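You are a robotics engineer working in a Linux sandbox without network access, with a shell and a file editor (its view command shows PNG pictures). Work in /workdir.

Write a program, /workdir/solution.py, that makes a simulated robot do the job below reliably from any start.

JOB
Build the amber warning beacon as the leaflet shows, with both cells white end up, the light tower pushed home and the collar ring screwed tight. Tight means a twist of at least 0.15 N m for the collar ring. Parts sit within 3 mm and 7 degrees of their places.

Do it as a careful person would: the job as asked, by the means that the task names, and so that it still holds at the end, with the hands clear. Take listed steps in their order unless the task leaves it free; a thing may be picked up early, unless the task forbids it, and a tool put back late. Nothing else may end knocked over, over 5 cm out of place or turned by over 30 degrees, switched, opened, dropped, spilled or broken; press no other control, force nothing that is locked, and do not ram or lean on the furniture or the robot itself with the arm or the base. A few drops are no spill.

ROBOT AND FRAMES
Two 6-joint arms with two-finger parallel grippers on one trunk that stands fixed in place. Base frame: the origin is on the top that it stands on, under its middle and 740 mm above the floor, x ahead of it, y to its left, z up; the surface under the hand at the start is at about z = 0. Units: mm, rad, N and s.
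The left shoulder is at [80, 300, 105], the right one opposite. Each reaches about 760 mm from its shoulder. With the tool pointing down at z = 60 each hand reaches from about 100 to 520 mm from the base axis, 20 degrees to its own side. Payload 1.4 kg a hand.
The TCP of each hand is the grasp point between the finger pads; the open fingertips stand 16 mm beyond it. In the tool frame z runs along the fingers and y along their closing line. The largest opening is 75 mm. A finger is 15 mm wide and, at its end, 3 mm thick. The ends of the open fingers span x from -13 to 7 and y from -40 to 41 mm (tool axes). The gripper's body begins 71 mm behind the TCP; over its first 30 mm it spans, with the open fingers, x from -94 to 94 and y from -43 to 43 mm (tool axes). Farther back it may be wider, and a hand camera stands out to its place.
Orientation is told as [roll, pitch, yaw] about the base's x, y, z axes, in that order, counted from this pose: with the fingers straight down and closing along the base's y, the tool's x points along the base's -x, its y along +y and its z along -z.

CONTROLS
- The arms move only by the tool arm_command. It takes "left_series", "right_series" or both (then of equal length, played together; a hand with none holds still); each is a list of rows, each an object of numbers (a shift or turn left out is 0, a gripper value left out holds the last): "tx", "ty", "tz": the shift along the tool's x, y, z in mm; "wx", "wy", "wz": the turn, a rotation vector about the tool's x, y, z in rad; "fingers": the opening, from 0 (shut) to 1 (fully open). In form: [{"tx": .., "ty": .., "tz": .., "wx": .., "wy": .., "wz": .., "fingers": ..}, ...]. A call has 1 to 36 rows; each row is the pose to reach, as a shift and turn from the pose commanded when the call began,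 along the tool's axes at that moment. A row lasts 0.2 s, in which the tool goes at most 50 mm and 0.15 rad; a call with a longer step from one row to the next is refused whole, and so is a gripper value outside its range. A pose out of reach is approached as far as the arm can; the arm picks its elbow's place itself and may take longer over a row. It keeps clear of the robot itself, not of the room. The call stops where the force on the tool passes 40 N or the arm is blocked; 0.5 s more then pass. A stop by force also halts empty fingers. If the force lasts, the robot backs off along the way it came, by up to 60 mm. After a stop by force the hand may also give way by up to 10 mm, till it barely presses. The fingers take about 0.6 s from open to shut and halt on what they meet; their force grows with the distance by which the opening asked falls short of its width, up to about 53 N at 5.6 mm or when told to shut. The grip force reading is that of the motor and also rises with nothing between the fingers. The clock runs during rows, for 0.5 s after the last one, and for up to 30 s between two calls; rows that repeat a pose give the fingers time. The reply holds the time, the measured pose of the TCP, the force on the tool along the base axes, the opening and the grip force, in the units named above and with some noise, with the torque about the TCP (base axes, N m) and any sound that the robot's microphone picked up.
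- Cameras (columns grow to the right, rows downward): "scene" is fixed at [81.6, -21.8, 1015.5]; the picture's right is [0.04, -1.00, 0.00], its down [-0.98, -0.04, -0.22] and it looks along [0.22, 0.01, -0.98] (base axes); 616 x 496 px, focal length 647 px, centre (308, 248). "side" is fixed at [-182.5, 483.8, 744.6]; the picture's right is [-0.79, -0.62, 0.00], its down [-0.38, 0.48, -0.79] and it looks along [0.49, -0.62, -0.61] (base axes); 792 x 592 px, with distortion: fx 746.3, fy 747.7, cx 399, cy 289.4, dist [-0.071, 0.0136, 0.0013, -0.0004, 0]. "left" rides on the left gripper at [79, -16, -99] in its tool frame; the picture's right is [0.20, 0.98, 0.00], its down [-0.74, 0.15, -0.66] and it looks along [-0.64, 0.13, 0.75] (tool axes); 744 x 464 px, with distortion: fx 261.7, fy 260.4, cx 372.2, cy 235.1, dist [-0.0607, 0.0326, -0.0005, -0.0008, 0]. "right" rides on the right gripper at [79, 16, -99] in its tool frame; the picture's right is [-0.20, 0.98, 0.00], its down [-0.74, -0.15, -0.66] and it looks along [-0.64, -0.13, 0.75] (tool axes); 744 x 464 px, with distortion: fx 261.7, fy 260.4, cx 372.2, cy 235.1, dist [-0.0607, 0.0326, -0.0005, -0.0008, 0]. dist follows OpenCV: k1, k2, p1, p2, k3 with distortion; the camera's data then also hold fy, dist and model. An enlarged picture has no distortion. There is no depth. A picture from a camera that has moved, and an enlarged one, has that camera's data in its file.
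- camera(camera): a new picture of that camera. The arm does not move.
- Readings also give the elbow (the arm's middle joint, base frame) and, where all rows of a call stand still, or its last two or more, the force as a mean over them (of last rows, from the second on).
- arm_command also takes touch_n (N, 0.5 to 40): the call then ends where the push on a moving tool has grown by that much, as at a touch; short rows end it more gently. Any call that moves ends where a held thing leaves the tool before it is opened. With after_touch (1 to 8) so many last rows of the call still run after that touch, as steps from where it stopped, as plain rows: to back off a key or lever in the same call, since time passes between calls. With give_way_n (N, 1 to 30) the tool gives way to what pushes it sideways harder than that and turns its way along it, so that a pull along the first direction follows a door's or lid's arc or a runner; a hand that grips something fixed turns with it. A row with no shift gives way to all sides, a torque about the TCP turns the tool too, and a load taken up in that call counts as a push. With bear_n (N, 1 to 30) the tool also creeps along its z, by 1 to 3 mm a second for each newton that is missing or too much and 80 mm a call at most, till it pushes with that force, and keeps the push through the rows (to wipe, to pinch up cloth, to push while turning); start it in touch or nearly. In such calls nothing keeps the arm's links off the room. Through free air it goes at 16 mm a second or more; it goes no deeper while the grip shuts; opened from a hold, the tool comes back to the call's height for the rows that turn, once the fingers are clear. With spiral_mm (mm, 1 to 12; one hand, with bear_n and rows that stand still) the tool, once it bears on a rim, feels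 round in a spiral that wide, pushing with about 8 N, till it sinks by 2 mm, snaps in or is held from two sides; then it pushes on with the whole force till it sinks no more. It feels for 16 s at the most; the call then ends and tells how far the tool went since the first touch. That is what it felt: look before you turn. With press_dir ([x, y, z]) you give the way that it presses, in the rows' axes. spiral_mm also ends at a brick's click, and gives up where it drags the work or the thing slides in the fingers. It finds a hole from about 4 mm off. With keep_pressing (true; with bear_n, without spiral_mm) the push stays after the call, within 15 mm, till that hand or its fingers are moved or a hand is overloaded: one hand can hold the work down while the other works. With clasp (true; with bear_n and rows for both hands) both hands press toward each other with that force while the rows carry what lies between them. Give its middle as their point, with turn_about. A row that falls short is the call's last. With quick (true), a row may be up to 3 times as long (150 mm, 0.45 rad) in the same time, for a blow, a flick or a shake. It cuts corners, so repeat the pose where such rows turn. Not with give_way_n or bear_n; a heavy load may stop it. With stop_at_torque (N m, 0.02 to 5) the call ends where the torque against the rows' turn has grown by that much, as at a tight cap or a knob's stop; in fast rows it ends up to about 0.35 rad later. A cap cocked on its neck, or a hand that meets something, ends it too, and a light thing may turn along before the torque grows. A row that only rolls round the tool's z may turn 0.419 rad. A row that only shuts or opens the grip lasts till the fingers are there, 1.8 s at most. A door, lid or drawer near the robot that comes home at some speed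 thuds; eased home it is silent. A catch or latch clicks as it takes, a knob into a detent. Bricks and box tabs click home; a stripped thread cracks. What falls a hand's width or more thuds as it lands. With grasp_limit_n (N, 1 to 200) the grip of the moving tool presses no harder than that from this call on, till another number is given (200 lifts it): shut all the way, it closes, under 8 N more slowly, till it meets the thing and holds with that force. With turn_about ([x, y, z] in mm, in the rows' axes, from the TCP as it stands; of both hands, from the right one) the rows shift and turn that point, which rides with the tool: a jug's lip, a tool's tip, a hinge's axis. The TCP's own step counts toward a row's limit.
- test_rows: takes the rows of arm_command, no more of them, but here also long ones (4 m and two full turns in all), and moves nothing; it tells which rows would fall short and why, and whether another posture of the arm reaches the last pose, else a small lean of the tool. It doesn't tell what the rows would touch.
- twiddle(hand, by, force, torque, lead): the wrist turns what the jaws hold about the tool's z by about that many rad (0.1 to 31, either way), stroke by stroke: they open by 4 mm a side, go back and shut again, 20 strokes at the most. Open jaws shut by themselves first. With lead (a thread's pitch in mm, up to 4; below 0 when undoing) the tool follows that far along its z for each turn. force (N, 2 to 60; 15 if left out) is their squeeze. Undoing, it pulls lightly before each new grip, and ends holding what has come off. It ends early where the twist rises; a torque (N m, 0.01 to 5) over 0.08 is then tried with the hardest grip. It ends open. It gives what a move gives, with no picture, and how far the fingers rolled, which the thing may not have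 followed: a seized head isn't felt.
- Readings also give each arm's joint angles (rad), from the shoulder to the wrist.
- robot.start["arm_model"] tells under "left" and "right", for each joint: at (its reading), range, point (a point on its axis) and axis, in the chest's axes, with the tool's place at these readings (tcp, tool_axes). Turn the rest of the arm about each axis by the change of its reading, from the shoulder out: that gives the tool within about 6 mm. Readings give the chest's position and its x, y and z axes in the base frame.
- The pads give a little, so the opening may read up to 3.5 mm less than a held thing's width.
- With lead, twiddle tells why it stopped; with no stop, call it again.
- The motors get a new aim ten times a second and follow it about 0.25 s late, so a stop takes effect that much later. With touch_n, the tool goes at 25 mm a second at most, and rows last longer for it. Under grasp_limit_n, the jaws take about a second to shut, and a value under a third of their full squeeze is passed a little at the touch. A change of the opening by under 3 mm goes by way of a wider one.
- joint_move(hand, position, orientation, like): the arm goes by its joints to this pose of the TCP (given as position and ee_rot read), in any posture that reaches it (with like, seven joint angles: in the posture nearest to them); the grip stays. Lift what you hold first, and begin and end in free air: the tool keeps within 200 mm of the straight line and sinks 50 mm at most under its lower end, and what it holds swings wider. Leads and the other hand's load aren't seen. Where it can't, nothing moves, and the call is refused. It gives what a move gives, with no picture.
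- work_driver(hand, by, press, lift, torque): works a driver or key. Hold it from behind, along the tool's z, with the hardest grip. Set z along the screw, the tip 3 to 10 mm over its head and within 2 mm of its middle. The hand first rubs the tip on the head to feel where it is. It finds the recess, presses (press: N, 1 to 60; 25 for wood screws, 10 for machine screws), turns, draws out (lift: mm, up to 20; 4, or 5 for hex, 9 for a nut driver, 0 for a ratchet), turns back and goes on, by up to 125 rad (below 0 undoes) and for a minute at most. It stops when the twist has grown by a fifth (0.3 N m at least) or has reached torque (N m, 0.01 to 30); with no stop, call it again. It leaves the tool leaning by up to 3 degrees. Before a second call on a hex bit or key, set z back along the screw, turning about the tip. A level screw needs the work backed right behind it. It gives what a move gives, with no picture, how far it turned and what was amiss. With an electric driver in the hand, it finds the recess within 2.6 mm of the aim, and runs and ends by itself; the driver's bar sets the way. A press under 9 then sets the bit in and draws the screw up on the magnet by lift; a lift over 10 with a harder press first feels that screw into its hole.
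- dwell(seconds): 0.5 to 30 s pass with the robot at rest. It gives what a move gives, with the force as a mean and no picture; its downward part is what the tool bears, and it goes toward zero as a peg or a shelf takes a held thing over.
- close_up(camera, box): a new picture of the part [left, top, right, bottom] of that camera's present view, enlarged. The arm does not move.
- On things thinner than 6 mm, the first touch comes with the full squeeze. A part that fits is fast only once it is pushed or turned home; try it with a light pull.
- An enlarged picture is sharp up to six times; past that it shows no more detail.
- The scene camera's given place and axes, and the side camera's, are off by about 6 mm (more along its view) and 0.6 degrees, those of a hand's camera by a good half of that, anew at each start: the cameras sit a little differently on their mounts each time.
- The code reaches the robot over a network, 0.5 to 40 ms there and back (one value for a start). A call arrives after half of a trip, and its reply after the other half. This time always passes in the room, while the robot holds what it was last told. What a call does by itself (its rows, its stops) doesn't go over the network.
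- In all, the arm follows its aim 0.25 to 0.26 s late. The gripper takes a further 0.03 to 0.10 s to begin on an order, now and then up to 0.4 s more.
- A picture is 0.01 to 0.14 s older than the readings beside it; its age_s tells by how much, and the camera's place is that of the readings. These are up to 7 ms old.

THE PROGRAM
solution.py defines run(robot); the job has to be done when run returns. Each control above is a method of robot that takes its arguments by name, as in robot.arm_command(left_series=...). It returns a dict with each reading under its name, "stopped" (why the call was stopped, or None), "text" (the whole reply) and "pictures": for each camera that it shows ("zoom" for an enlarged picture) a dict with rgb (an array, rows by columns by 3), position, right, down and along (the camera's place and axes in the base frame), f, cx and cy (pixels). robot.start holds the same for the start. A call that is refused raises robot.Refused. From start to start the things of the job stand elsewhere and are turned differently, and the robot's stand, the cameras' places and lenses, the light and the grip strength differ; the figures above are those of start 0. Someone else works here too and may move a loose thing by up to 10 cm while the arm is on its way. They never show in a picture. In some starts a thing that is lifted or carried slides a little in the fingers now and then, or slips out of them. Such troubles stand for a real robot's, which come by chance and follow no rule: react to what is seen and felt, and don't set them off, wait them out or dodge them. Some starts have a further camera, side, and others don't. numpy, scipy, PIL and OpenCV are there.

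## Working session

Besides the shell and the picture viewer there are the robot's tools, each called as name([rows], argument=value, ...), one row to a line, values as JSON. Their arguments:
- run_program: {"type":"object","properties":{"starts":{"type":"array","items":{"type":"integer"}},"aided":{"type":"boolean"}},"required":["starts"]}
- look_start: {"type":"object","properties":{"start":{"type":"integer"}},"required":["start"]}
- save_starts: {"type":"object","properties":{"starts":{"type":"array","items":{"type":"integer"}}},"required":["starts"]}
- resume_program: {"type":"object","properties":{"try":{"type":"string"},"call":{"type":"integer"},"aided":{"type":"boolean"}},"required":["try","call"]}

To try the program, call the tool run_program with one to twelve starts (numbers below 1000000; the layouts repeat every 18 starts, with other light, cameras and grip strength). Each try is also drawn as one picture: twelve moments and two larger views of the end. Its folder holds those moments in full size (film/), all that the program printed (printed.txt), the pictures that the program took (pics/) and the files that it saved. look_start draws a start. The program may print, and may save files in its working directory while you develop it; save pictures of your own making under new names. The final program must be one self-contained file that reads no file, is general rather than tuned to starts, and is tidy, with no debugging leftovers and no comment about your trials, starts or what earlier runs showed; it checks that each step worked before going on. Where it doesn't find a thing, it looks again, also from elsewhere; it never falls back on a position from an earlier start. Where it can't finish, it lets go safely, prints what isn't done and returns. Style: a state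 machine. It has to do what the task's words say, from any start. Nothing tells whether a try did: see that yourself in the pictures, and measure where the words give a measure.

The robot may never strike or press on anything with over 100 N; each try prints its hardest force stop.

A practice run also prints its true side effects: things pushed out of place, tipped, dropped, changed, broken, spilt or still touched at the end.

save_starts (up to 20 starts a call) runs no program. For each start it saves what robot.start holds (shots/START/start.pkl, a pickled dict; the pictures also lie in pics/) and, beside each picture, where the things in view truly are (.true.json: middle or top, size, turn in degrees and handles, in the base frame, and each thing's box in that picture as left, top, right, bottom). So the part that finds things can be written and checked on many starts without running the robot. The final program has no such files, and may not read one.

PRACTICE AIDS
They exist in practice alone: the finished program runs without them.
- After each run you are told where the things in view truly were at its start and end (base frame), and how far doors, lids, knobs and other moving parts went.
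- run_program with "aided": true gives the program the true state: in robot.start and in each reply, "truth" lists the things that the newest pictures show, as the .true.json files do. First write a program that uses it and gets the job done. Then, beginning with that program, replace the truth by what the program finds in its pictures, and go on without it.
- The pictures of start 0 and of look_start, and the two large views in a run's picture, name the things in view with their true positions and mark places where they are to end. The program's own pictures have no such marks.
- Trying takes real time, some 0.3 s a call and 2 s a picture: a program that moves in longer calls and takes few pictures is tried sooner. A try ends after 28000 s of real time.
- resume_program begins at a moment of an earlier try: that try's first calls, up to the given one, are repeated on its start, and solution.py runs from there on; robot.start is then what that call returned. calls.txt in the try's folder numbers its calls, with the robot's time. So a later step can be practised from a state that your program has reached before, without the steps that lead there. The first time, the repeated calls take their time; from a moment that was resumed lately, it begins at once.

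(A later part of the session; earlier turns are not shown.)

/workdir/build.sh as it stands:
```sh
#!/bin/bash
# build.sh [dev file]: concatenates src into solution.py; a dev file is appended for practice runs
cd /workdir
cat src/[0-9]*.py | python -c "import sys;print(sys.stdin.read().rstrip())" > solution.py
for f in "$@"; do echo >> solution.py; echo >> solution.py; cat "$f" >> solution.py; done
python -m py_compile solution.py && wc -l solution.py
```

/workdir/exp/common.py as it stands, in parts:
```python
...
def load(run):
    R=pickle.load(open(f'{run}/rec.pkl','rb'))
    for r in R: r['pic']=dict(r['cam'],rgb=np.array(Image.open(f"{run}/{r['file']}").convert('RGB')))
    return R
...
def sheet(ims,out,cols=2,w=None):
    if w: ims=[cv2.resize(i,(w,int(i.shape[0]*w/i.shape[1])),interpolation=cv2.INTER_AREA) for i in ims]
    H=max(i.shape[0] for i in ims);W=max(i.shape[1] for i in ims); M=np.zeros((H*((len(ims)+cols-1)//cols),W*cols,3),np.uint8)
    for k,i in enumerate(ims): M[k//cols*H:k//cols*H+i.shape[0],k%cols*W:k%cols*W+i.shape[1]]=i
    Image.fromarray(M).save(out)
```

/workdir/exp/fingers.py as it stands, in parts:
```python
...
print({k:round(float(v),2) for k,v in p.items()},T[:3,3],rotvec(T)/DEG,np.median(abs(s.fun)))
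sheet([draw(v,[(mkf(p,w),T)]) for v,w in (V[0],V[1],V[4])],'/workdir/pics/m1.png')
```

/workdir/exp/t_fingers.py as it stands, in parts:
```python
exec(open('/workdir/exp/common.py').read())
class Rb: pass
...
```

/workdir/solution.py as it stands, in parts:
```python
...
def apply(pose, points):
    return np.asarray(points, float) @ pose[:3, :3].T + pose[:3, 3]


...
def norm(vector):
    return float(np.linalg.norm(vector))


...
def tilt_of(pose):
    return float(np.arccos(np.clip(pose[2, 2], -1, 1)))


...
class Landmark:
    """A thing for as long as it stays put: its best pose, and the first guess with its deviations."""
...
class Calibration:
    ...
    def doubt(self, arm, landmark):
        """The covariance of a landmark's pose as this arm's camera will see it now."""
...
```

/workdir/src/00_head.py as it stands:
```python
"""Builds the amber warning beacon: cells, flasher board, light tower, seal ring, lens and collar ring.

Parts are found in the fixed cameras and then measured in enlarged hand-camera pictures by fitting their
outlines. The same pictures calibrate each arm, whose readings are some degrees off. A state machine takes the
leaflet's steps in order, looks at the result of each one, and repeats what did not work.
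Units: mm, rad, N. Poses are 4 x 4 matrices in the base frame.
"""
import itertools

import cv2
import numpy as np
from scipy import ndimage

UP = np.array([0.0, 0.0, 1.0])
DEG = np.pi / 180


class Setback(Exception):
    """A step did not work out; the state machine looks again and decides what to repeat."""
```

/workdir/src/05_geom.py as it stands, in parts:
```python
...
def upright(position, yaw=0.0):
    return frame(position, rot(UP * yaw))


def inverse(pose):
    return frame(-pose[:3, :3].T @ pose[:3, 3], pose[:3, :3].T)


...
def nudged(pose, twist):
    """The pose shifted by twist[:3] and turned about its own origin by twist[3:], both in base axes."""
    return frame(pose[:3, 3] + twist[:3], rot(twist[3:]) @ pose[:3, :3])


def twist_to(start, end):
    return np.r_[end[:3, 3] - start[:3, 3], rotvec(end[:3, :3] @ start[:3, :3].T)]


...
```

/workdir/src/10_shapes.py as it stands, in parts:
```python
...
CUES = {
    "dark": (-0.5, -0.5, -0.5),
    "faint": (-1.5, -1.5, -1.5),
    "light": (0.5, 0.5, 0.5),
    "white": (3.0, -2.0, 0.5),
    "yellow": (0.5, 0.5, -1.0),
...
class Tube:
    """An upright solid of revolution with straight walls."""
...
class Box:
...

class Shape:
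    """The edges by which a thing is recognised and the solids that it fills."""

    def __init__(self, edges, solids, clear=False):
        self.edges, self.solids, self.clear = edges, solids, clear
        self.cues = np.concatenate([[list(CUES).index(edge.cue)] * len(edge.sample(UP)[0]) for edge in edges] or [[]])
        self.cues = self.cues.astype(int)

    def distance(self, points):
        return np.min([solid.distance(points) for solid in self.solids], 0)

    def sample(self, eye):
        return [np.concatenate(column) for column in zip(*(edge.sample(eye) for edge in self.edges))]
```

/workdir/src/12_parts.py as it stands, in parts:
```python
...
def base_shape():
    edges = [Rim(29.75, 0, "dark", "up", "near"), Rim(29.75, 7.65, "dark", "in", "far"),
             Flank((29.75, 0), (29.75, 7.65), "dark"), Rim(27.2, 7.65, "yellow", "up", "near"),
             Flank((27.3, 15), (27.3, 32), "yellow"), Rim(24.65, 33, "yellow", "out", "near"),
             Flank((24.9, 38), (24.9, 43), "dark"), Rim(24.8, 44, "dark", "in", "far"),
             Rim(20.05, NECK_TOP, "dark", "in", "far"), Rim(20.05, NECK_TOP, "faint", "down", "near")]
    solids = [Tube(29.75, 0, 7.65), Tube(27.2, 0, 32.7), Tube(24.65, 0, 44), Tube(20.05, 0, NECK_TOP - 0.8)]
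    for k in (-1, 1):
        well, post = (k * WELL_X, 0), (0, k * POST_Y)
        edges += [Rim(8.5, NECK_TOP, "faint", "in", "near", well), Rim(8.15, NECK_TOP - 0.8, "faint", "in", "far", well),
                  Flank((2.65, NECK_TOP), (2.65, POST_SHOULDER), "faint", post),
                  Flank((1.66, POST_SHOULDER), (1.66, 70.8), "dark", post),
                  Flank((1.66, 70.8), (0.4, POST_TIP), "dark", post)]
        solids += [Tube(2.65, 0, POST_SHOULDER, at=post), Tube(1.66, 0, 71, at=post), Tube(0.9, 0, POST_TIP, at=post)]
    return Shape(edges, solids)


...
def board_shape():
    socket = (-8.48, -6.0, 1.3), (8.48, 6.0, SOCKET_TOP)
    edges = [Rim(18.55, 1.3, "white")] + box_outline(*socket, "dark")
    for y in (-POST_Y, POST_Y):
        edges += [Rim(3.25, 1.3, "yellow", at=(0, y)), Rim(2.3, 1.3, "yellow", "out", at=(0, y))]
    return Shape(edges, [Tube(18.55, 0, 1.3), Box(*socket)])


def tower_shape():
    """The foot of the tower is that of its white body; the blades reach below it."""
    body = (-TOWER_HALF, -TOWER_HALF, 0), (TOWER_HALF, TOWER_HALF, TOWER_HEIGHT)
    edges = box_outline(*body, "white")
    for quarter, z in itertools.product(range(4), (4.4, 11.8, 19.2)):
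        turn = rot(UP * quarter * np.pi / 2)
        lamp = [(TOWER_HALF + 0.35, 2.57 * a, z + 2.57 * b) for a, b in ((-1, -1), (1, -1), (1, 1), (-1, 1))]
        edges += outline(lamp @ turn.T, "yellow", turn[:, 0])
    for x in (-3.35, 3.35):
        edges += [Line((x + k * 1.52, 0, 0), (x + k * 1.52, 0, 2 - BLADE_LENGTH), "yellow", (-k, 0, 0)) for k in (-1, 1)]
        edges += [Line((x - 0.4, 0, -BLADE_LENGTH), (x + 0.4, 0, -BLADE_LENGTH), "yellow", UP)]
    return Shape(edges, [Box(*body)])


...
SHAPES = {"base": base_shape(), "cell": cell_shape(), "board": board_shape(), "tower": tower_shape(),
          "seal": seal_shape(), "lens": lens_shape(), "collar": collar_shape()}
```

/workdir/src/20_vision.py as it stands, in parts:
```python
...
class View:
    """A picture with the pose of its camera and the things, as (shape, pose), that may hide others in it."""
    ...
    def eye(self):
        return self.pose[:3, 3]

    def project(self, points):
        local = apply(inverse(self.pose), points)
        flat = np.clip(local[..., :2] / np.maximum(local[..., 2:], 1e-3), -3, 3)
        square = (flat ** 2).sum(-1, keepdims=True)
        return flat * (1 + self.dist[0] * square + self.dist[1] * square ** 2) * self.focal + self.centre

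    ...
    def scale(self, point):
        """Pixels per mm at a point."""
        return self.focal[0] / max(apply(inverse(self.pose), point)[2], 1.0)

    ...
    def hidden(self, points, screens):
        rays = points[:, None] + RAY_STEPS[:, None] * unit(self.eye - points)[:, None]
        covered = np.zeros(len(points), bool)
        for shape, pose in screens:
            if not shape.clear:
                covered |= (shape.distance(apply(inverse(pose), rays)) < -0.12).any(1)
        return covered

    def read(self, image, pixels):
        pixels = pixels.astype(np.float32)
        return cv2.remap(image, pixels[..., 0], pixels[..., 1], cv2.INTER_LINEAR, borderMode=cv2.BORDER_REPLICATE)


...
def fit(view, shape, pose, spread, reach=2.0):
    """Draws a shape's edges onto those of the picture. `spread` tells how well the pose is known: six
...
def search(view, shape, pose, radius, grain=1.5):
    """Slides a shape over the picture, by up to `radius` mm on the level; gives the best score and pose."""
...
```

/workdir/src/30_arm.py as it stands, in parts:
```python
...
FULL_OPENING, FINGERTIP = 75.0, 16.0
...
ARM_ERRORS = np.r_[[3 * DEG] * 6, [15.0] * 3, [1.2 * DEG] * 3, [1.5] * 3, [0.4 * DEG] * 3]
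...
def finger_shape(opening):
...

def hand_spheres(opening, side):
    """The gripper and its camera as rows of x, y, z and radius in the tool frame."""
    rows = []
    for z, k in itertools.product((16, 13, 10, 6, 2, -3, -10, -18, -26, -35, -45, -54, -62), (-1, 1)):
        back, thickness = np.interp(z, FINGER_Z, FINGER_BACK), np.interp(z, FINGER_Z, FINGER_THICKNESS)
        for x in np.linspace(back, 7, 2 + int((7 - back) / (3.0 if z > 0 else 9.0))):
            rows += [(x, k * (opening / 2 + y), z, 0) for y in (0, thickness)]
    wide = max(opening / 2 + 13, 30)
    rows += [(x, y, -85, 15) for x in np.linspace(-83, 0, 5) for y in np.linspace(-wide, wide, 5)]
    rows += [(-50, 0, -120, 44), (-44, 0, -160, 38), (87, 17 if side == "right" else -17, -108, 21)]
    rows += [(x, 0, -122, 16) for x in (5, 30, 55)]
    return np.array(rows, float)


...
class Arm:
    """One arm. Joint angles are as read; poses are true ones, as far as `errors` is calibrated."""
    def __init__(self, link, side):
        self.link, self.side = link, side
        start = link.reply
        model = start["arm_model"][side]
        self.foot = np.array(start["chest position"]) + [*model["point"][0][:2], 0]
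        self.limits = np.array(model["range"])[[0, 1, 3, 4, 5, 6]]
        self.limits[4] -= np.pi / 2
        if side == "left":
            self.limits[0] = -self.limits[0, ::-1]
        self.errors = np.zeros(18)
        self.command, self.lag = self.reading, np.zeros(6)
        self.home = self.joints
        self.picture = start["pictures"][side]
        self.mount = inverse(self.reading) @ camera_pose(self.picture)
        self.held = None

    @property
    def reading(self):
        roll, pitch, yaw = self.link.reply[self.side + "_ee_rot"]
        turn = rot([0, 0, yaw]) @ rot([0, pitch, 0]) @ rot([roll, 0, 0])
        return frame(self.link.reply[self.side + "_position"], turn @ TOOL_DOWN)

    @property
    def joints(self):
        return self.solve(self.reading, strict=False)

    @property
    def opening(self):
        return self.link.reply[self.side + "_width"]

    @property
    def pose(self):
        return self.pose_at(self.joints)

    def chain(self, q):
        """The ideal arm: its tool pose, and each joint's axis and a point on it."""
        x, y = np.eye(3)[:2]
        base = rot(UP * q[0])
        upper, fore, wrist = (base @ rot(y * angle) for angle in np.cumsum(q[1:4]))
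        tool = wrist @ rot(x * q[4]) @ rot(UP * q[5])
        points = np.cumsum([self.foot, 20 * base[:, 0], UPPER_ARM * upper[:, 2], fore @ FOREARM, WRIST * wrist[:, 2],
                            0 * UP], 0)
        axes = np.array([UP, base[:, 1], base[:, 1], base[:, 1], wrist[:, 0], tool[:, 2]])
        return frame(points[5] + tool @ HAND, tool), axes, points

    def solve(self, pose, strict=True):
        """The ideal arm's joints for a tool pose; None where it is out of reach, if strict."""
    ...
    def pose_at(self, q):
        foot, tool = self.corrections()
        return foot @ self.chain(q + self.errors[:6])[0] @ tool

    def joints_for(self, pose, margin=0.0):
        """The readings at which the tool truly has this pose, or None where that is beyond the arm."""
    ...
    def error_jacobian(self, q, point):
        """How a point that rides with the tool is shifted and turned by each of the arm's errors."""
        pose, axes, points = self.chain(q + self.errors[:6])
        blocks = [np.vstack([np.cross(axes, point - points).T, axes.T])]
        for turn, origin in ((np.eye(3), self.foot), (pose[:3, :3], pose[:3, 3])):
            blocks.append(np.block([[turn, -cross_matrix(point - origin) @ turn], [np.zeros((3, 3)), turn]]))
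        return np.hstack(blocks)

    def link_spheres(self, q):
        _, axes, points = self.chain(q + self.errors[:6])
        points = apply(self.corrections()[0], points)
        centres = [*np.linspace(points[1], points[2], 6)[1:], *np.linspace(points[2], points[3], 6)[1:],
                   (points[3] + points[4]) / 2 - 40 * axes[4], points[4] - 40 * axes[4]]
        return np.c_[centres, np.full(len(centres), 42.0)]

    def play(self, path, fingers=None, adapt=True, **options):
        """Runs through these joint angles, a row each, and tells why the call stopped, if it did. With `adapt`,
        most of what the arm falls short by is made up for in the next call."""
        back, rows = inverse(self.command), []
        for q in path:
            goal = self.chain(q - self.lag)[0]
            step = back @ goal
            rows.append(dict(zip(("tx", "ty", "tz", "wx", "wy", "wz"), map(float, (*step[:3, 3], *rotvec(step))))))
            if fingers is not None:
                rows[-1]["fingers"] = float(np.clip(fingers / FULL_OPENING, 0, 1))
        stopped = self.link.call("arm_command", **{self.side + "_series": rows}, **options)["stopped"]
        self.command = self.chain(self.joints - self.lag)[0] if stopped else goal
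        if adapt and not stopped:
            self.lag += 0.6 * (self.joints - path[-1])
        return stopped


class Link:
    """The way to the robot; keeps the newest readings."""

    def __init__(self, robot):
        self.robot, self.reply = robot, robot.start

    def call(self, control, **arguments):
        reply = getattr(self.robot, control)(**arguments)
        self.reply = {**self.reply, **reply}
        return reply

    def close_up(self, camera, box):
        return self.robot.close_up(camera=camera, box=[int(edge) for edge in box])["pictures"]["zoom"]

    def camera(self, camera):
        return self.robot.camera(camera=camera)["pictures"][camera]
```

run_program(starts=[0], aided=true)

```text
start 0: the program ran to its end; ended at 148 s after 172 calls; force stops 0; side effects: none; picture: runs/005_start0/film.png
truly, at the start (base frame, mm): beacon base middle [424.0, -110.0, 37.0], turned 5.0 degrees; blue cell middle [445.0, -30.0, 14.0], turned -137.0 degrees; blue cell middle [162.0, -1.0, 14.0], turned 59.0 degrees; round flasher board middle [424.0, 112.0, 6.0], turned -21.0 degrees; seal ring middle [268.0, 46.0, 27.0], turned 92.0 degrees; amber lens middle [313.0, -100.0, 31.0], turned 10.0 degrees; light tower middle [394.0, -206.0, 7.0], turned 144.0 degrees; collar ring middle [260.0, -204.0, 10.0], turned -178.0 degrees; flasher board middle [416.0, 314.0, 21.0], turned -90.0 degrees; flasher board middle [372.0, 314.0, 21.0], turned -90.0 degrees; flasher board middle [416.0, 266.0, 21.0], turned -90.0 degrees; flasher board middle [372.0, 266.0, 21.0], turned -90.0 degrees; parts holder middle [393.0, 290.0, 10.0], turned -90.0 degrees; red lens middle [388.0, 410.0, 22.0], turned -94.0 degrees; speaker middle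 [273.0, 290.0, 9.0], turned 90.0 degrees; light bar base middle [273.0, 455.0, 16.0], turned -90.0 degrees
truly, at the end (base frame, mm): beacon base middle [424.0, -110.0, 37.0], turned 5.0 degrees; blue cell middle [445.0, -30.0, 14.0], turned -137.0 degrees; blue cell middle [162.0, -1.0, 14.0], turned 59.0 degrees; round flasher board middle [424.0, 112.0, 6.0], turned -21.0 degrees; seal ring middle [268.0, 46.0, 27.0], turned 92.0 degrees; amber lens middle [313.0, -100.0, 31.0], turned 10.0 degrees; light tower middle [394.0, -206.0, 7.0], turned 144.0 degrees; collar ring middle [260.0, -204.0, 10.0], turned -178.0 degrees; flasher board middle [416.0, 314.0, 21.0], turned -90.0 degrees; flasher board middle [372.0, 314.0, 21.0], turned -90.0 degrees; flasher board middle [416.0, 266.0, 21.0], turned -90.0 degrees; flasher board middle [372.0, 266.0, 21.0], turned -90.0 degrees; parts holder middle [393.0, 290.0, 10.0], turned -90.0 degrees; red lens middle [388.0, 410.0, 22.0], turned -94.0 degrees; speaker middle [273.0, 290.0, 9.0], turned 90.0 degrees; light bar base middle [273.0, 455.0, 16.0], turned -90.0 degrees
```

```bash
cd /workdir; cat > exp/a_fric.py <<'E'
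exec(open('/workdir/exp/common.py').read())
D=pickle.load(open('/workdir/runs/005_start0/fric.pkl','rb'))
C=np.array([d['cmd'] for d in D]);Q=np.array([d['q'] for d in D]);N=np.array([d['n'] for d in D])
E=(Q-C)*1000; dC=np.diff(C,axis=0,prepend=C[:1])*1000; dQ=np.diff(Q,axis=0,prepend=Q[:1])*1000
W,H=520,360; ims=[]
for j in range(6):
    im=np.full((H,W,3),255,np.uint8)
    cv2.line(im,(0,H//2),(W,H//2),(200,200,200));cv2.line(im,(W//2,0),(W//2,H),(200,200,200))
    for k in range(-15,16,5): cv2.line(im,(W//2-4,H//2+k*12),(W//2+4,H//2+k*12),(0,0,0))
    for k in range(-40,41,10): cv2.line(im,(W//2+k*6,H//2-4),(W//2+k*6,H//2+4),(0,0,0))
    for i in range(1,len(D)):
        want=(C[i,j]-Q[i-1,j])*1000
        cv2.circle(im,(int(W/2+np.clip(want,-42,42)*6),int(H/2-E[i,j]*12)),3,(255,0,0) if i<60 else (0,0,255),-1 if N[i]==3 else 1)
    cv2.putText(im,f'J{j+1}: error vs wanted move (ticks 5 / 10 mrad)',(5,15),0,.5,(0,0,0)); ims.append(im)
sheet(ims,'/workdir/pics/m1.png',3)
print(np.array([(d['q2']-d['q'])*1000 for d in D if 'q2' in d]))
print(np.array([d['qr'] for d in D])[:3],Q[:3].round(4))
res=[]
T=None
for d in D:
    if 'pic' in d:
        v=View(d['pic'],d['read']@d['mount'])
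        if T is None:
            s,T=search(v,SHAPES['collar'],upright([260,-204,0]),40,2); T=fit(v,SHAPES['collar'],T,[20,20,20,.1,.1,.1],3).pose;T=fit(v,SHAPES['collar'],T,[20,20,20,.1,.1,.1],3).pose
        s,T2=search(v,SHAPES['collar'],T,5,1)
        f=fit(v,SHAPES['collar'],T2,[5,5,5,.02,.02,.02],2); res.append(twist_to(T,f.pose)[:3]); print(round(f.quality,2),res[-1])
E
python exp/a_fric.py
```

```text
[[ 0.74  0.38  0.05 -0.4   0.03  0.74]
 [-2.29  1.79  0.49  0.34  1.06 -0.31]
 [ 0.96  0.58 -0.5   0.4   0.81  0.97]
 [-2.72 -0.25  0.05 -0.68  0.44  0.29]
 [ 1.86  0.29  0.39 -1.53  0.45  0.86]
 [-0.78  0.11 -0.42 -0.58 -1.84 -0.77]
 [-2.01  0.08 -0.06 -0.06 -0.08 -1.01]
 [ 0.    0.    0.    0.    0.    0.  ]
 [ 0.15 -0.37  0.31  0.05  0.01  0.15]
 [-0.39 -0.14  0.12  0.03 -0.04 -0.39]
 [-1.09  0.56 -0.29 -0.27  0.06  0.91]
 [ 0.12 -0.37  0.45 -0.09  0.01  0.12]
 [ 0.86  1.62 -1.4   2.25  1.19  2.86]
 [ 2.14 -1.08  1.77 -1.52 -1.82  0.15]
 [ 0.13 -0.36  0.45 -0.09  0.    0.13]
 [ 0.    0.    0.    0.    0.    0.  ]
 [-0.35  2.54 -1.76  1.02 -0.85 -0.33]
 [ 0.    0.04 -0.44  0.41  0.    0.  ]
 [-3.26  1.21 -1.01  0.73 -0.37  0.77]
 [ 3.45 -0.3  -0.14 -0.46  0.54  1.41]]
[[ 0.4  -0.07  0.    2.13  1.09  1.57  0.43]
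 [ 0.4  -0.07  0.    2.12  1.08  1.58  0.43]
 [ 0.4  -0.07  0.    2.12  1.08  1.58  0.42]] [[ 0.39 -0.07  2.13  1.08  0.    0.43]
 [ 0.4  -0.07  2.12  1.08  0.    0.43]
 [ 0.4  -0.07  2.12  1.08  0.    0.42]]
0.77 [-0.  0.  0.]
0.76 [-0.83  1.08  0.46]
0.77 [-0.18  0.68  0.27]
0.77 [-0.53  0.76  0.37]
0.77 [ 1.1  -0.62  0.15]
0.75 [ 0.17 -0.04  0.52]
0.77 [ 0.09 -0.3   0.4 ]
0.76 [0.09 0.81 0.28]
0.75 [0.14 1.1  0.18]
0.75 [0.16 1.1  0.2 ]
0.76 [-0.09  0.47  0.2 ]
0.7 [-2.46 -0.26 -0.12]
0.74 [-2.58 -0.28 -0.01]
0.72 [-2.78  0.16 -0.04]
0.75 [-2.51 -0.02  0.13]
0.74 [-2.25  1.05 -0.27]
0.74 [-2.63  0.74 -0.05]
0.68 [-3.16  1.16 -0.61]
0.69 [-3.2   1.31 -0.61]
0.72 [-3.73  1.59 -0.24]
0.68 [-2.89 -0.09 -0.23]
0.7 [-1.46 -0.62  0.31]
0.75 [-1.2  -0.85  0.31]
0.72 [-1.2  -0.99  0.14]
0.69 [-1.61 -1.28  0.32]
0.69 [-2.   -0.08  0.12]
0.71 [-2.04 -0.34  0.38]
0.73 [-1.55  0.43  0.62]
0.74 [-0.86 -0.5   0.27]
0.76 [-1.46 -0.37  0.66]
```

View /workdir/pics/m1.png

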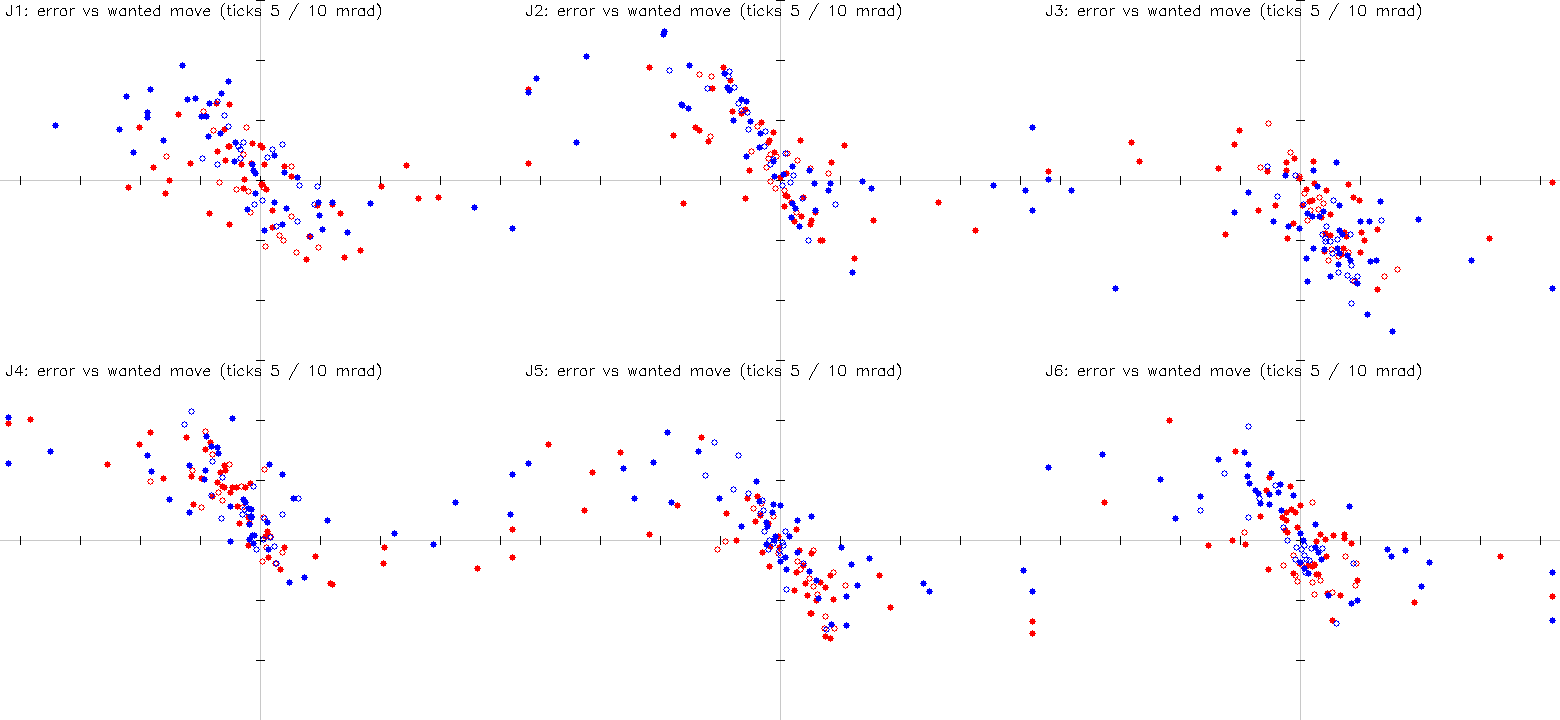

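```bash
cd /workdir; cat >> exp/a_fric.py <<'E'
print('----')
class FL: pass
st=pickle.load(open('/workdir/shots/0/start.pkl','rb')); L=FL(); L.reply=st; arm=Arm(L,'right')
res=np.array(res); n=len(res)
for i in range(n): print(i,((Q[i]-Q[0])*1000).round(0),res[i],((C[i]-Q[i])*1000).round(0))
J=arm.error_jacobian(Q[0],T[:3,3])[:3,:6]; print(J/1000)
from scipy.optimize import least_squares
def f(x):
    b=np.abs(x[:6]); t=Q[0]*1000+x[9:15]*0; out=[]
    for i in range(n):
        t=np.clip(t,Q[i]*1000-b,Q[i]*1000+b)
        out.append(res[i]+J@(t-Q[i]*1000)/1000-x[6:9])
    return np.array(out)[3:].ravel()
best=min((least_squares(f,np.r_[np.random.rand(6)*8,np.zeros(9)]) for k in range(20)),key=lambda s:s.cost); print(best.x,f(best.x).reshape(-1,3).std(0),res.std(0))
E
python exp/a_fric.py | sed -n '/----/,$p'
```

```text
----
0 [0. 0. 0. 0. 0. 0.] [-0.  0.  0.] [ 6.  7. -0. -2.  8. 10.]
1 [ 8.  2. -6. -1.  0. -9.] [-0.83  1.08  0.46] [ 6. -1. -4. -6.  8.  0.]
2 [  6.   1.  -6.  -4.   2. -12.] [-0.18  0.68  0.27] [ 5. -2. -5. -3.  7.  5.]
3 [  8.   3. -13.  -1.   1. -11.] [-0.53  0.76  0.37] [ 7. -5.  2. -5.  8.  3.]
4 [  3.   3. -38.  -9.   4.   3.] [ 1.1  -0.62  0.15] [-2.  2. -3. -3.  1.  5.]
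5 [  7. -11. -47.  10.  42. -27.] [ 0.17 -0.04  0.52] [ 5. -4.  3.  2.  8. -3.]
6 [ 17.  -9. -40.  13.  41. -19.] [ 0.09 -0.3   0.4 ] [6. 5. 1. 1. 6. 0.]
7 [ 37.   3. -40.  12.  42. -13.] [0.09 0.81 0.28] [ 1.  3.  4. -8.  5. -0.]
8 [ 37.   5. -39.   8.  40. -14.] [0.14 1.1  0.18] [ 3.  4.  6. -9.  4. -1.]
9 [ 37.   5. -39.   8.  40. -14.] [0.16 1.1  0.2 ] [ 6.  3.  6. -9.  7.  2.]
10 [ 36.   9. -38.   9.  42.  -9.] [-0.09  0.47  0.2 ] [-2. -2.  8. -6.  3.  4.]
11 [ 13.  34. -30.  62.  46. -24.] [-2.46 -0.26 -0.12] [1. 2. 2. 1. 5. 0.]
12 [  9.  35. -29.  62.  47. -27.] [-2.58 -0.28 -0.01] [ 3. -2.  2.  2.  6.  1.]
13 [ 12.  48. -34.  63.  52. -21.] [-2.78  0.16 -0.04] [-3. -3.  4. -4.  3.  3.]
14 [ 10.  48. -41.  65.  51. -21.] [-2.51 -0.02  0.13] [-3. -8.  5. -4.  6.  3.]
15 [ 12.  39. -40.  62.  47. -18.] [-2.25  1.05 -0.27] [-1. -4.  2.  0.  1.  1.]
16 [ 10.  38. -37.  71.  26.  22.] [-2.63  0.74 -0.05] [ 4. -6.  5.  4. -0.  5.]
17 [ 14.  42. -31.  73.  28.  23.] [-3.16  1.16 -0.61] [ 6. -2.  8.  1.  5.  4.]
18 [ 17.  42. -32.  74.  29.  23.] [-3.2   1.31 -0.61] [ 3. -4.  6.  1.  2.  2.]
19 [ 23.  41. -23.  76.  36.  29.] [-3.73  1.59 -0.24] [-1.  0.  7. -2.  4.  1.]
20 [  7.  42. -17.  76.  39.  28.] [-2.89 -0.09 -0.23] [-4.  5.  4. -1.  4.  2.]
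21 [ -8.  -2. -17.  57.  52.  24.] [-1.46 -0.62  0.31] [ 0. -8.  1. -6.  6. -2.]
22 [-15. -10. -17.  43.  53.  19.] [-1.2  -0.85  0.31] [ 0. -4.  1. -5.  4.  2.]
23 [-19. -10. -17.  40.  55.  26.] [-1.2  -0.99  0.14] [-6. -2. -0. -4.  2.  2.]
24 [-27. -19.  -8.  41.  55.  26.] [-1.61 -1.28  0.32] [ 4. -4.  4.  2.  3.  2.]
25 [-22. -18.  -8.  39.  58.  25.] [-2.   -0.08  0.12] [-0. -3.  3. -1. -1. -4.]
26 [-25. -21.  -6.  39.  56.  23.] [-2.04 -0.34  0.38] [ 1. -9.  6. -3. -3.  2.]
27 [-15. -28.  -2.  30.  52.  31.] [-1.55  0.43  0.62] [ 2.  2. -2. -9. -9. -0.]
28 [-19. -19.  -8.  24.  41.  27.] [-0.86 -0.5   0.27] [ 6. -1. -1. -6.  1.  3.]
29 [-19. -24. -10.  31.  41.  27.] [-1.46 -0.37  0.66] [ 1. -9.  7. -6. -3.  3.]
[[-0.1  -0.1  -0.34 -0.29  0.09  0.01]
 [ 0.2  -0.04 -0.14 -0.12 -0.22  0.02]
 [ 0.   -0.21 -0.23  0.02 -0.02 -0.  ]]
[ 1.95  0.    0.77  1.96  1.99  5.14 -1.46  0.34  0.2   0.    0.    0.    0.    0.    0.  ] [1.12 0.65 0.34] [1.26 0.75 0.31]
```

```bash
cd /workdir; cat >> exp/a_fric.py <<'E'
print('====')
seen=[inverse(D[i]['read'])@nudged(T,np.r_[res[i],0,0,0]) for i in range(n)]
def f(x,use):
    b=np.abs(x[:6])*use; t=Q[0]*1000; out=[]; arm.errors=x[9:]*ARM_ERRORS
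    for i in range(n):
        t=np.clip(t,Q[i]*1000-b,Q[i]*1000+b)
        out.append((arm.pose_at(t/1000)@seen[i])[:3,3]-np.array([260,-204,0])-x[6:9])
    return np.r_[np.array(out)[2:].ravel()/.3,x[9:],x[6:9]/1,x[:6]/20]
for use in (0,1):
  for k in range(4 if use else 1):
    s=least_squares(f,np.r_[np.random.rand(6)*6,np.zeros(21)],args=(use,)); print(use,round(s.cost,1),np.abs(s.x[:6]),s.fun[:(n-2)*3].reshape(-1,3).std(0)*.3, s.x[9:15]*3)
E
python exp/a_fric.py | sed -n '/====/,$p'
```

```text
====
0 72.8 [0. 0. 0. 0. 0. 0.] [0.37 0.45 0.23] [-1.17  4.51 -2.87  7.32 -1.14  4.01]
1 32.4 [2.17 0.12 0.55 1.29 0.96 0.  ] [0.25 0.26 0.17] [-1.59  0.49 -2.15  6.34 -2.18  4.19]
1 32.6 [2.49 0.12 0.54 1.29 0.87 0.  ] [0.25 0.26 0.17] [-1.56  0.48 -2.28  6.4  -2.1   4.32]
1 32.4 [2.17 0.12 0.55 1.29 0.96 0.  ] [0.25 0.26 0.17] [-1.57  0.48 -2.15  6.34 -2.18  4.19]
1 32.6 [2.47 0.12 0.54 1.29 0.95 0.  ] [0.25 0.26 0.17] [-1.56  0.45 -2.28  6.39 -2.11  4.31]
```

```bash
cd /workdir
python - <<'E'
p='src/10_shapes.py'; s=open(p).read()
a=s.index("class Shape:")
s=s[:a]+'''class Wedge:
    """A board that leans back from its lower edge, which runs along y, with all that lies behind it."""

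    def __init__(self, half_width, height, lean):
        self.half_width, self.height, self.lean = half_width, height, lean

    def distance(self, points):
        x, y, z = points[..., 0], points[..., 1], points[..., 2]
        return np.max([z * np.sin(self.lean) - x * np.cos(self.lean), np.abs(y) - self.half_width, z - self.height], 0)


class Shape:
    """The edges by which a thing is recognised, the solids that it fills, and the turn about its z after which
    it looks the same again (0 for a round thing)."""

    def __init__(self, edges, solids, period=0.0):
        self.edges, self.solids, self.period = edges, solids, period
        if edges:
            samples = [edge.sample(np.array([300.0, 0, 300]))[0] for edge in edges]
            self.cues = np.concatenate([[list(CUES).index(edge.cue)] * len(points) for edge, points in zip(edges, samples)])
            self.cloud = np.vstack(samples)[::3]

    def distance(self, points):
        return np.min([solid.distance(points) for solid in self.solids], 0)

    def sample(self, eye):
        return [np.concatenate(column) for column in zip(*(edge.sample(eye) for edge in self.edges))]


'''
open(p,'w').write(s)
p='src/12_parts.py'; s=open(p).read()
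s=s.replace("    return Shape(edges, solids)\n","    return Shape(edges, solids, np.pi)\n")
s=s.replace("Box(*socket)])","Box(*socket)], np.pi)").replace("return Shape(edges, [Box(*body)])","return Shape(edges, [Box(*body)], np.pi)")
open(p,'w').write(s)
p='src/20_vision.py'; s=open(p).read()
s=s.replace("""            if not shape.clear:
                covered |= (shape.distance(apply(inverse(pose), rays)) < -0.12).any(1)
""","""            covered |= (shape.distance(apply(inverse(pose), rays)) < -0.12).any(1)
""")
s=s.rstrip()+'''


def find(view, shape, pose, doubt):
    """Searches for a shape as far from `pose` as the covariance `doubt` allows, and fits it."""
    radius = 3 * np.sqrt(max(doubt[0, 0], doubt[1, 1]))
    period = 2 * np.pi if tilt_of(pose) > 1 else shape.period
    steps = int(min(3 * np.sqrt(doubt[5, 5]), period / 2) / (12 * DEG))
    guesses = [nudged(pose, np.r_[np.zeros(5), k * 12 * DEG]) for k in range(-steps, steps + 1)]
    if radius > 2.5 or steps:
        found = [search(view, shape, guess, radius, np.clip(radius / 12, 1, 2.5)) for guess in guesses]
        guesses = [guess for _, guess in sorted(found, key=lambda item: -item[0])[:4]]
        guesses = [fit(view, shape, guess, doubt, 3.0).pose for guess in guesses]
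    return max((fit(view, shape, guess, doubt, 1.6) for guess in guesses), key=lambda result: result.quality)


'''
open(p,'w').write(s)

p='src/30_arm.py'; s=open(p).read()
s=s.replace("def hand_spheres(opening, side):","@functools.lru_cache(None)\ndef hand_spheres(opening, side):")
s=s.replace("        self.held = None\n","        self.held, self.calibrated = None, False\n")
s=s.replace('''    @property
    def pose(self):
        return self.pose_at(self.joints)
''','''    @property
    def pose(self):
        return self.pose_at(self.joints)

    @property
    def camera(self):
        return self.pose @ self.mount
''')
s=s.replace('''            self.lag += 0.6 * (self.joints - path[-1])
        return stopped
''','''            self.lag += 0.6 * (self.joints - path[-1])
        return stopped

    def sweep(self, waypoints, fingers=None):
        """Moves by the joints through these postures, at an easy pace."""
        path = [self.joints]
        for q in waypoints:
            dense = np.linspace(path[-1], q, 9)
            poses = [self.chain(step)[0] for step in dense]
            twists = np.array([twist_to(a, b) for a, b in zip(poses, poses[1:])])
            effort = max(np.linalg.norm(twists[:, :3], axis=1).max() / 30, np.linalg.norm(twists[:, 3:], axis=1).max() / 0.12)
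            path += list(np.linspace(path[-1], q, int(8 * effort) + 2)[1:])
        path = path[1:-1] + [path[-2] * 0.3 + path[-1] * 0.7, path[-1]]
        for first in range(0, len(path), 36):
            if self.play(path[first:first + 36], fingers, adapt=first + 36 >= len(path)):
                raise Setback(f"the {self.side} arm was stopped on its way")

    def line(self, goal, step):
        """The postures along a straight way to a pose, `step` mm apart."""
        start = self.pose
        twist = twist_to(start, goal)
        count = int(max(norm(twist[:3]) / step, norm(twist[3:]) / 0.1)) + 1
        path = [self.joints_for(nudged(start, twist * (k + 1) / count)) for k in range(count)]
        if any(q is None for q in path):
            raise Setback(f"a pose is out of the {self.side} arm's reach")
        return path

    def glide(self, goal, step=12.0, tolerance=None, fingers=None):
        """Goes straight to a pose and, if a tolerance is given, corrects until it is that near."""
        for _ in range(6):
            if self.play(self.line(goal, step), fingers):
                raise Setback(f"the {self.side} hand ran into something")
            if tolerance is None or norm(twist_to(self.pose, goal)[:3]) < tolerance:
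                return

    def stay(self, rows=1, fingers=None, **options):
        return self.play([self.solve(self.command, strict=False) + self.lag] * rows, fingers, adapt=False, **options)

    def snap(self, points, pad):
        """An enlarged picture of these points, with `pad` mm to spare around them."""
        wide = View(self.picture, self.camera)
        pixels, spare = wide.project(points), pad * wide.scale(points.mean(0))
        low, high = pixels.min(0) - spare, pixels.max(0) + spare
        size = wide.size * np.clip(((high - low) / wide.size).max(), 1 / 5.9, 1)
        corner = np.clip((low + high - size) / 2, 0, wide.size - size)
        return View(self.link.close_up(self.side, [*corner, *(corner + size)]), self.camera)

    def find_fingers(self):
        """Corrects the camera's place on the hand by where it sees the open fingers."""
        shape, pose = finger_shape(self.opening), self.pose
        view = self.snap(apply(pose, shape.cloud[shape.cloud[:, 2] > -16]), 8)
        spread = np.r_[[5.0] * 3, [0.006] * 3]
        result = fit(view, shape, search(view, shape, pose, 9, 1.0)[1], spread, 3.0)
        result = fit(view, shape, result.pose, spread, 1.0)
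        if result.quality > 0.55:
            self.mount = inverse(result.pose) @ self.camera
        return result.quality > 0.55
''')
open(p,'w').write(s)
p='src/00_head.py'; s=open(p).read()
s=s.replace("import itertools\n","import functools\nimport itertools\n")
open(p,'w').write(s)
E
cat > src/40_world.py <<'E'
# ---------------------------------------------------------------- the table and what stands on it

ROUGH = np.array([12.0, 12.0, 0.3, 0.004, 0.004, 1.5])
NUDGED = np.array([1.5, 1.5, 0.3, 0.004, 0.004, 0.04])


class Obstacle:
    """Something to keep away from; `margin` allows for how roughly its place is known."""

    def __init__(self, solids, pose=np.eye(4), margin=0.0):
        self.shape, self.pose, self.margin = Shape([], solids), pose, margin


class Part:
    """A part of the beacon. It rests somewhere (`mark`), or it rides at `local` on a hand or on the base."""

    def __init__(self, kind, pose, spread=ROUGH):
        self.kind, self.shape, self.fitted = kind, SHAPES[kind], False
        self.rest(pose, spread)

    def rest(self, pose, spread):
        self.mark, self.parent, self.local, self.margin = Landmark(pose, spread), None, None, spread[0]

    def ride(self, parent, pose):
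        self.mark, self.parent, self.local, self.margin = None, parent, inverse(parent.pose) @ pose, 0.0

    @property
    def pose(self):
        return self.mark.pose if self.parent is None else self.parent.pose @ self.local

    @property
    def points(self):
        return apply(self.pose, self.shape.cloud)

    @property
    def lying(self):
        return tilt_of(self.pose) > 1


class World:
    """Knows what is where, and finds clear ways for the arms."""

    def __init__(self, arms):
        self.arms, self.parts, self.obstacles = arms, [], []
        self.fixtures = [Obstacle([Tube(52, 0, 45), Tube(42, 0, 110), Tube(25, 0, 600)])]
        self.fixtures += [Obstacle([Tube(48, 0, 140, at=arm.foot[:2]), Box(arm.foot * [1, 1, 0] - [48, 102, 0],
                                                                           arm.foot * [1, 1, 0] + [28, 102, 8])])
                          for arm in arms]

    def hand(self, arm, q, opening, load=None):
        """The hand at these joint angles as spheres, with what it carries: a (shape, pose in the tool frame)."""
        rows = hand_spheres(round(opening), arm.side)
        if load:
            cloud = apply(load[1], load[0].cloud)
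            rows = np.vstack([rows, np.c_[cloud, np.zeros(len(cloud))]])
        return np.c_[apply(arm.pose_at(q), rows[:, :3]), rows[:, 3]]

    def room(self, arm, q, opening, load=None, skip=()):
        """The least gap between the arm at these joint angles and anything but the table and the parts in `skip`."""
        hand, links = self.hand(arm, q, opening, load), arm.link_spheres(q)
        body = np.vstack([hand, links])
        gaps = [sphere_gap(hand[hand[:, 3] > 0], links[:4]) + 8]
        for thing in self.fixtures + self.obstacles + self.parts:
            if thing not in skip and thing is not arm.held:
                spheres = hand if thing in self.fixtures[1:] else body
                gaps.append(gap_to(spheres, thing.shape, thing.pose) - thing.margin)
        for other in self.arms:
            if other is not arm:
                gaps.append(sphere_gap(body[body[:, 3] > 0], other.outline) - 25)
        return min(gaps)

    def raised(self, arm, q, opening, load, height):
        """The posture with the shoulder drawn back until all of the hand is `height` above the table."""
        q = q.copy()
        while lowest(self.hand(arm, q, opening, load)) < height and q[1] > arm.limits[1, 0] + 0.2:
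            q[1] -= 0.025
        return q

    def route(self, arm, goal, opening):
        """Postures that lead to `goal` over the top of the parts, with room to spare."""
        start, load = arm.joints, arm.held and (arm.held.shape, arm.held.local)
        opening = max(opening, arm.opening)
        needed = min(20.0, self.room(arm, start, opening, load) - 2, self.room(arm, goal, opening, load) - 2)
        floor = min(20.0, *(lowest(self.hand(arm, q, opening, load)) - 2 for q in (start, goal)))

        def clear(waypoints):
            legs = zip([start] + waypoints, waypoints)
            steps = (q for a, b in legs for q in np.linspace(a, b, int(np.abs(b - a).max() / 0.04) + 2)[1:])
            return all(self.room(arm, q, opening, load) > needed and lowest(self.hand(arm, q, opening, load)) > floor
                       for q in steps)

        near = norm(arm.pose_at(goal)[:3, 3] - arm.pose[:3, 3]) < 60
        for height in ([0] if near else []) + [50, 75, 100, 130, 170]:
            waypoints = [self.raised(arm, q, opening, load, height) for q in (start, goal)] + [goal]
            if clear(waypoints):
                return waypoints
        for height, shoulder in itertools.product((0, 100, 160), (0.0, -0.3, -0.6)):
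            ends = [self.raised(arm, q, opening, load, height) for q in (start, goal)]
            tucked = [np.array([q[0], shoulder, 1.7 - shoulder, 0.7, 0, q[5]]) for q in ends]
            if clear([ends[0], *tucked, ends[1], goal]):
                return [ends[0], *tucked, ends[1], goal]
        raise Setback(f"no clear way for the {arm.side} arm")

    def travel(self, arm, goal, fingers=None):
        """Takes an arm to a pose, or to joint angles."""
        q = goal if goal.ndim == 1 else arm.joints_for(goal)
        if q is None:
            raise Setback(f"a pose is out of the {arm.side} arm's reach")
        waypoints = self.route(arm, q, fingers or 0)
        kept = [b for a, b in zip([arm.joints] + waypoints, waypoints) if np.abs(b - a).max() > 1e-6]
        arm.sweep(kept or [q], fingers)


def gap_to(spheres, shape, pose):
    return float((shape.distance(apply(inverse(pose), spheres[:, :3])) - spheres[:, 3]).min())


def sphere_gap(some, others):
    return float((np.linalg.norm(some[:, None, :3] - others[:, :3], axis=-1) - some[:, None, 3] - others[:, 3]).min())


def lowest(spheres):
    return float((spheres[:, 2] - spheres[:, 3]).min())


E
python - <<'E'
p='/workdir/src/30_arm.py'; s=open(p).read()
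s=s.replace('''    def chain(self, q):''','''    @property
    def outline(self):
        """The arm as it stands, in a few spheres."""
        if self.known_outline[0] is not self.link.reply:
            hand = hand_spheres(FULL_OPENING, self.side)[::4]
            spheres = np.vstack([np.c_[apply(self.pose, hand[:, :3]), hand[:, 3] + 5], self.link_spheres(self.joints)])
            self.known_outline = self.link.reply, spheres
        return self.known_outline[1]

    def chain(self, q):''')
s=s.replace("        self.held, self.calibrated = None, False\n","        self.held, self.calibrated, self.known_outline = None, False, (None, None)\n")
open(p,'w').write(s)
E
```

```text
(no output)
```

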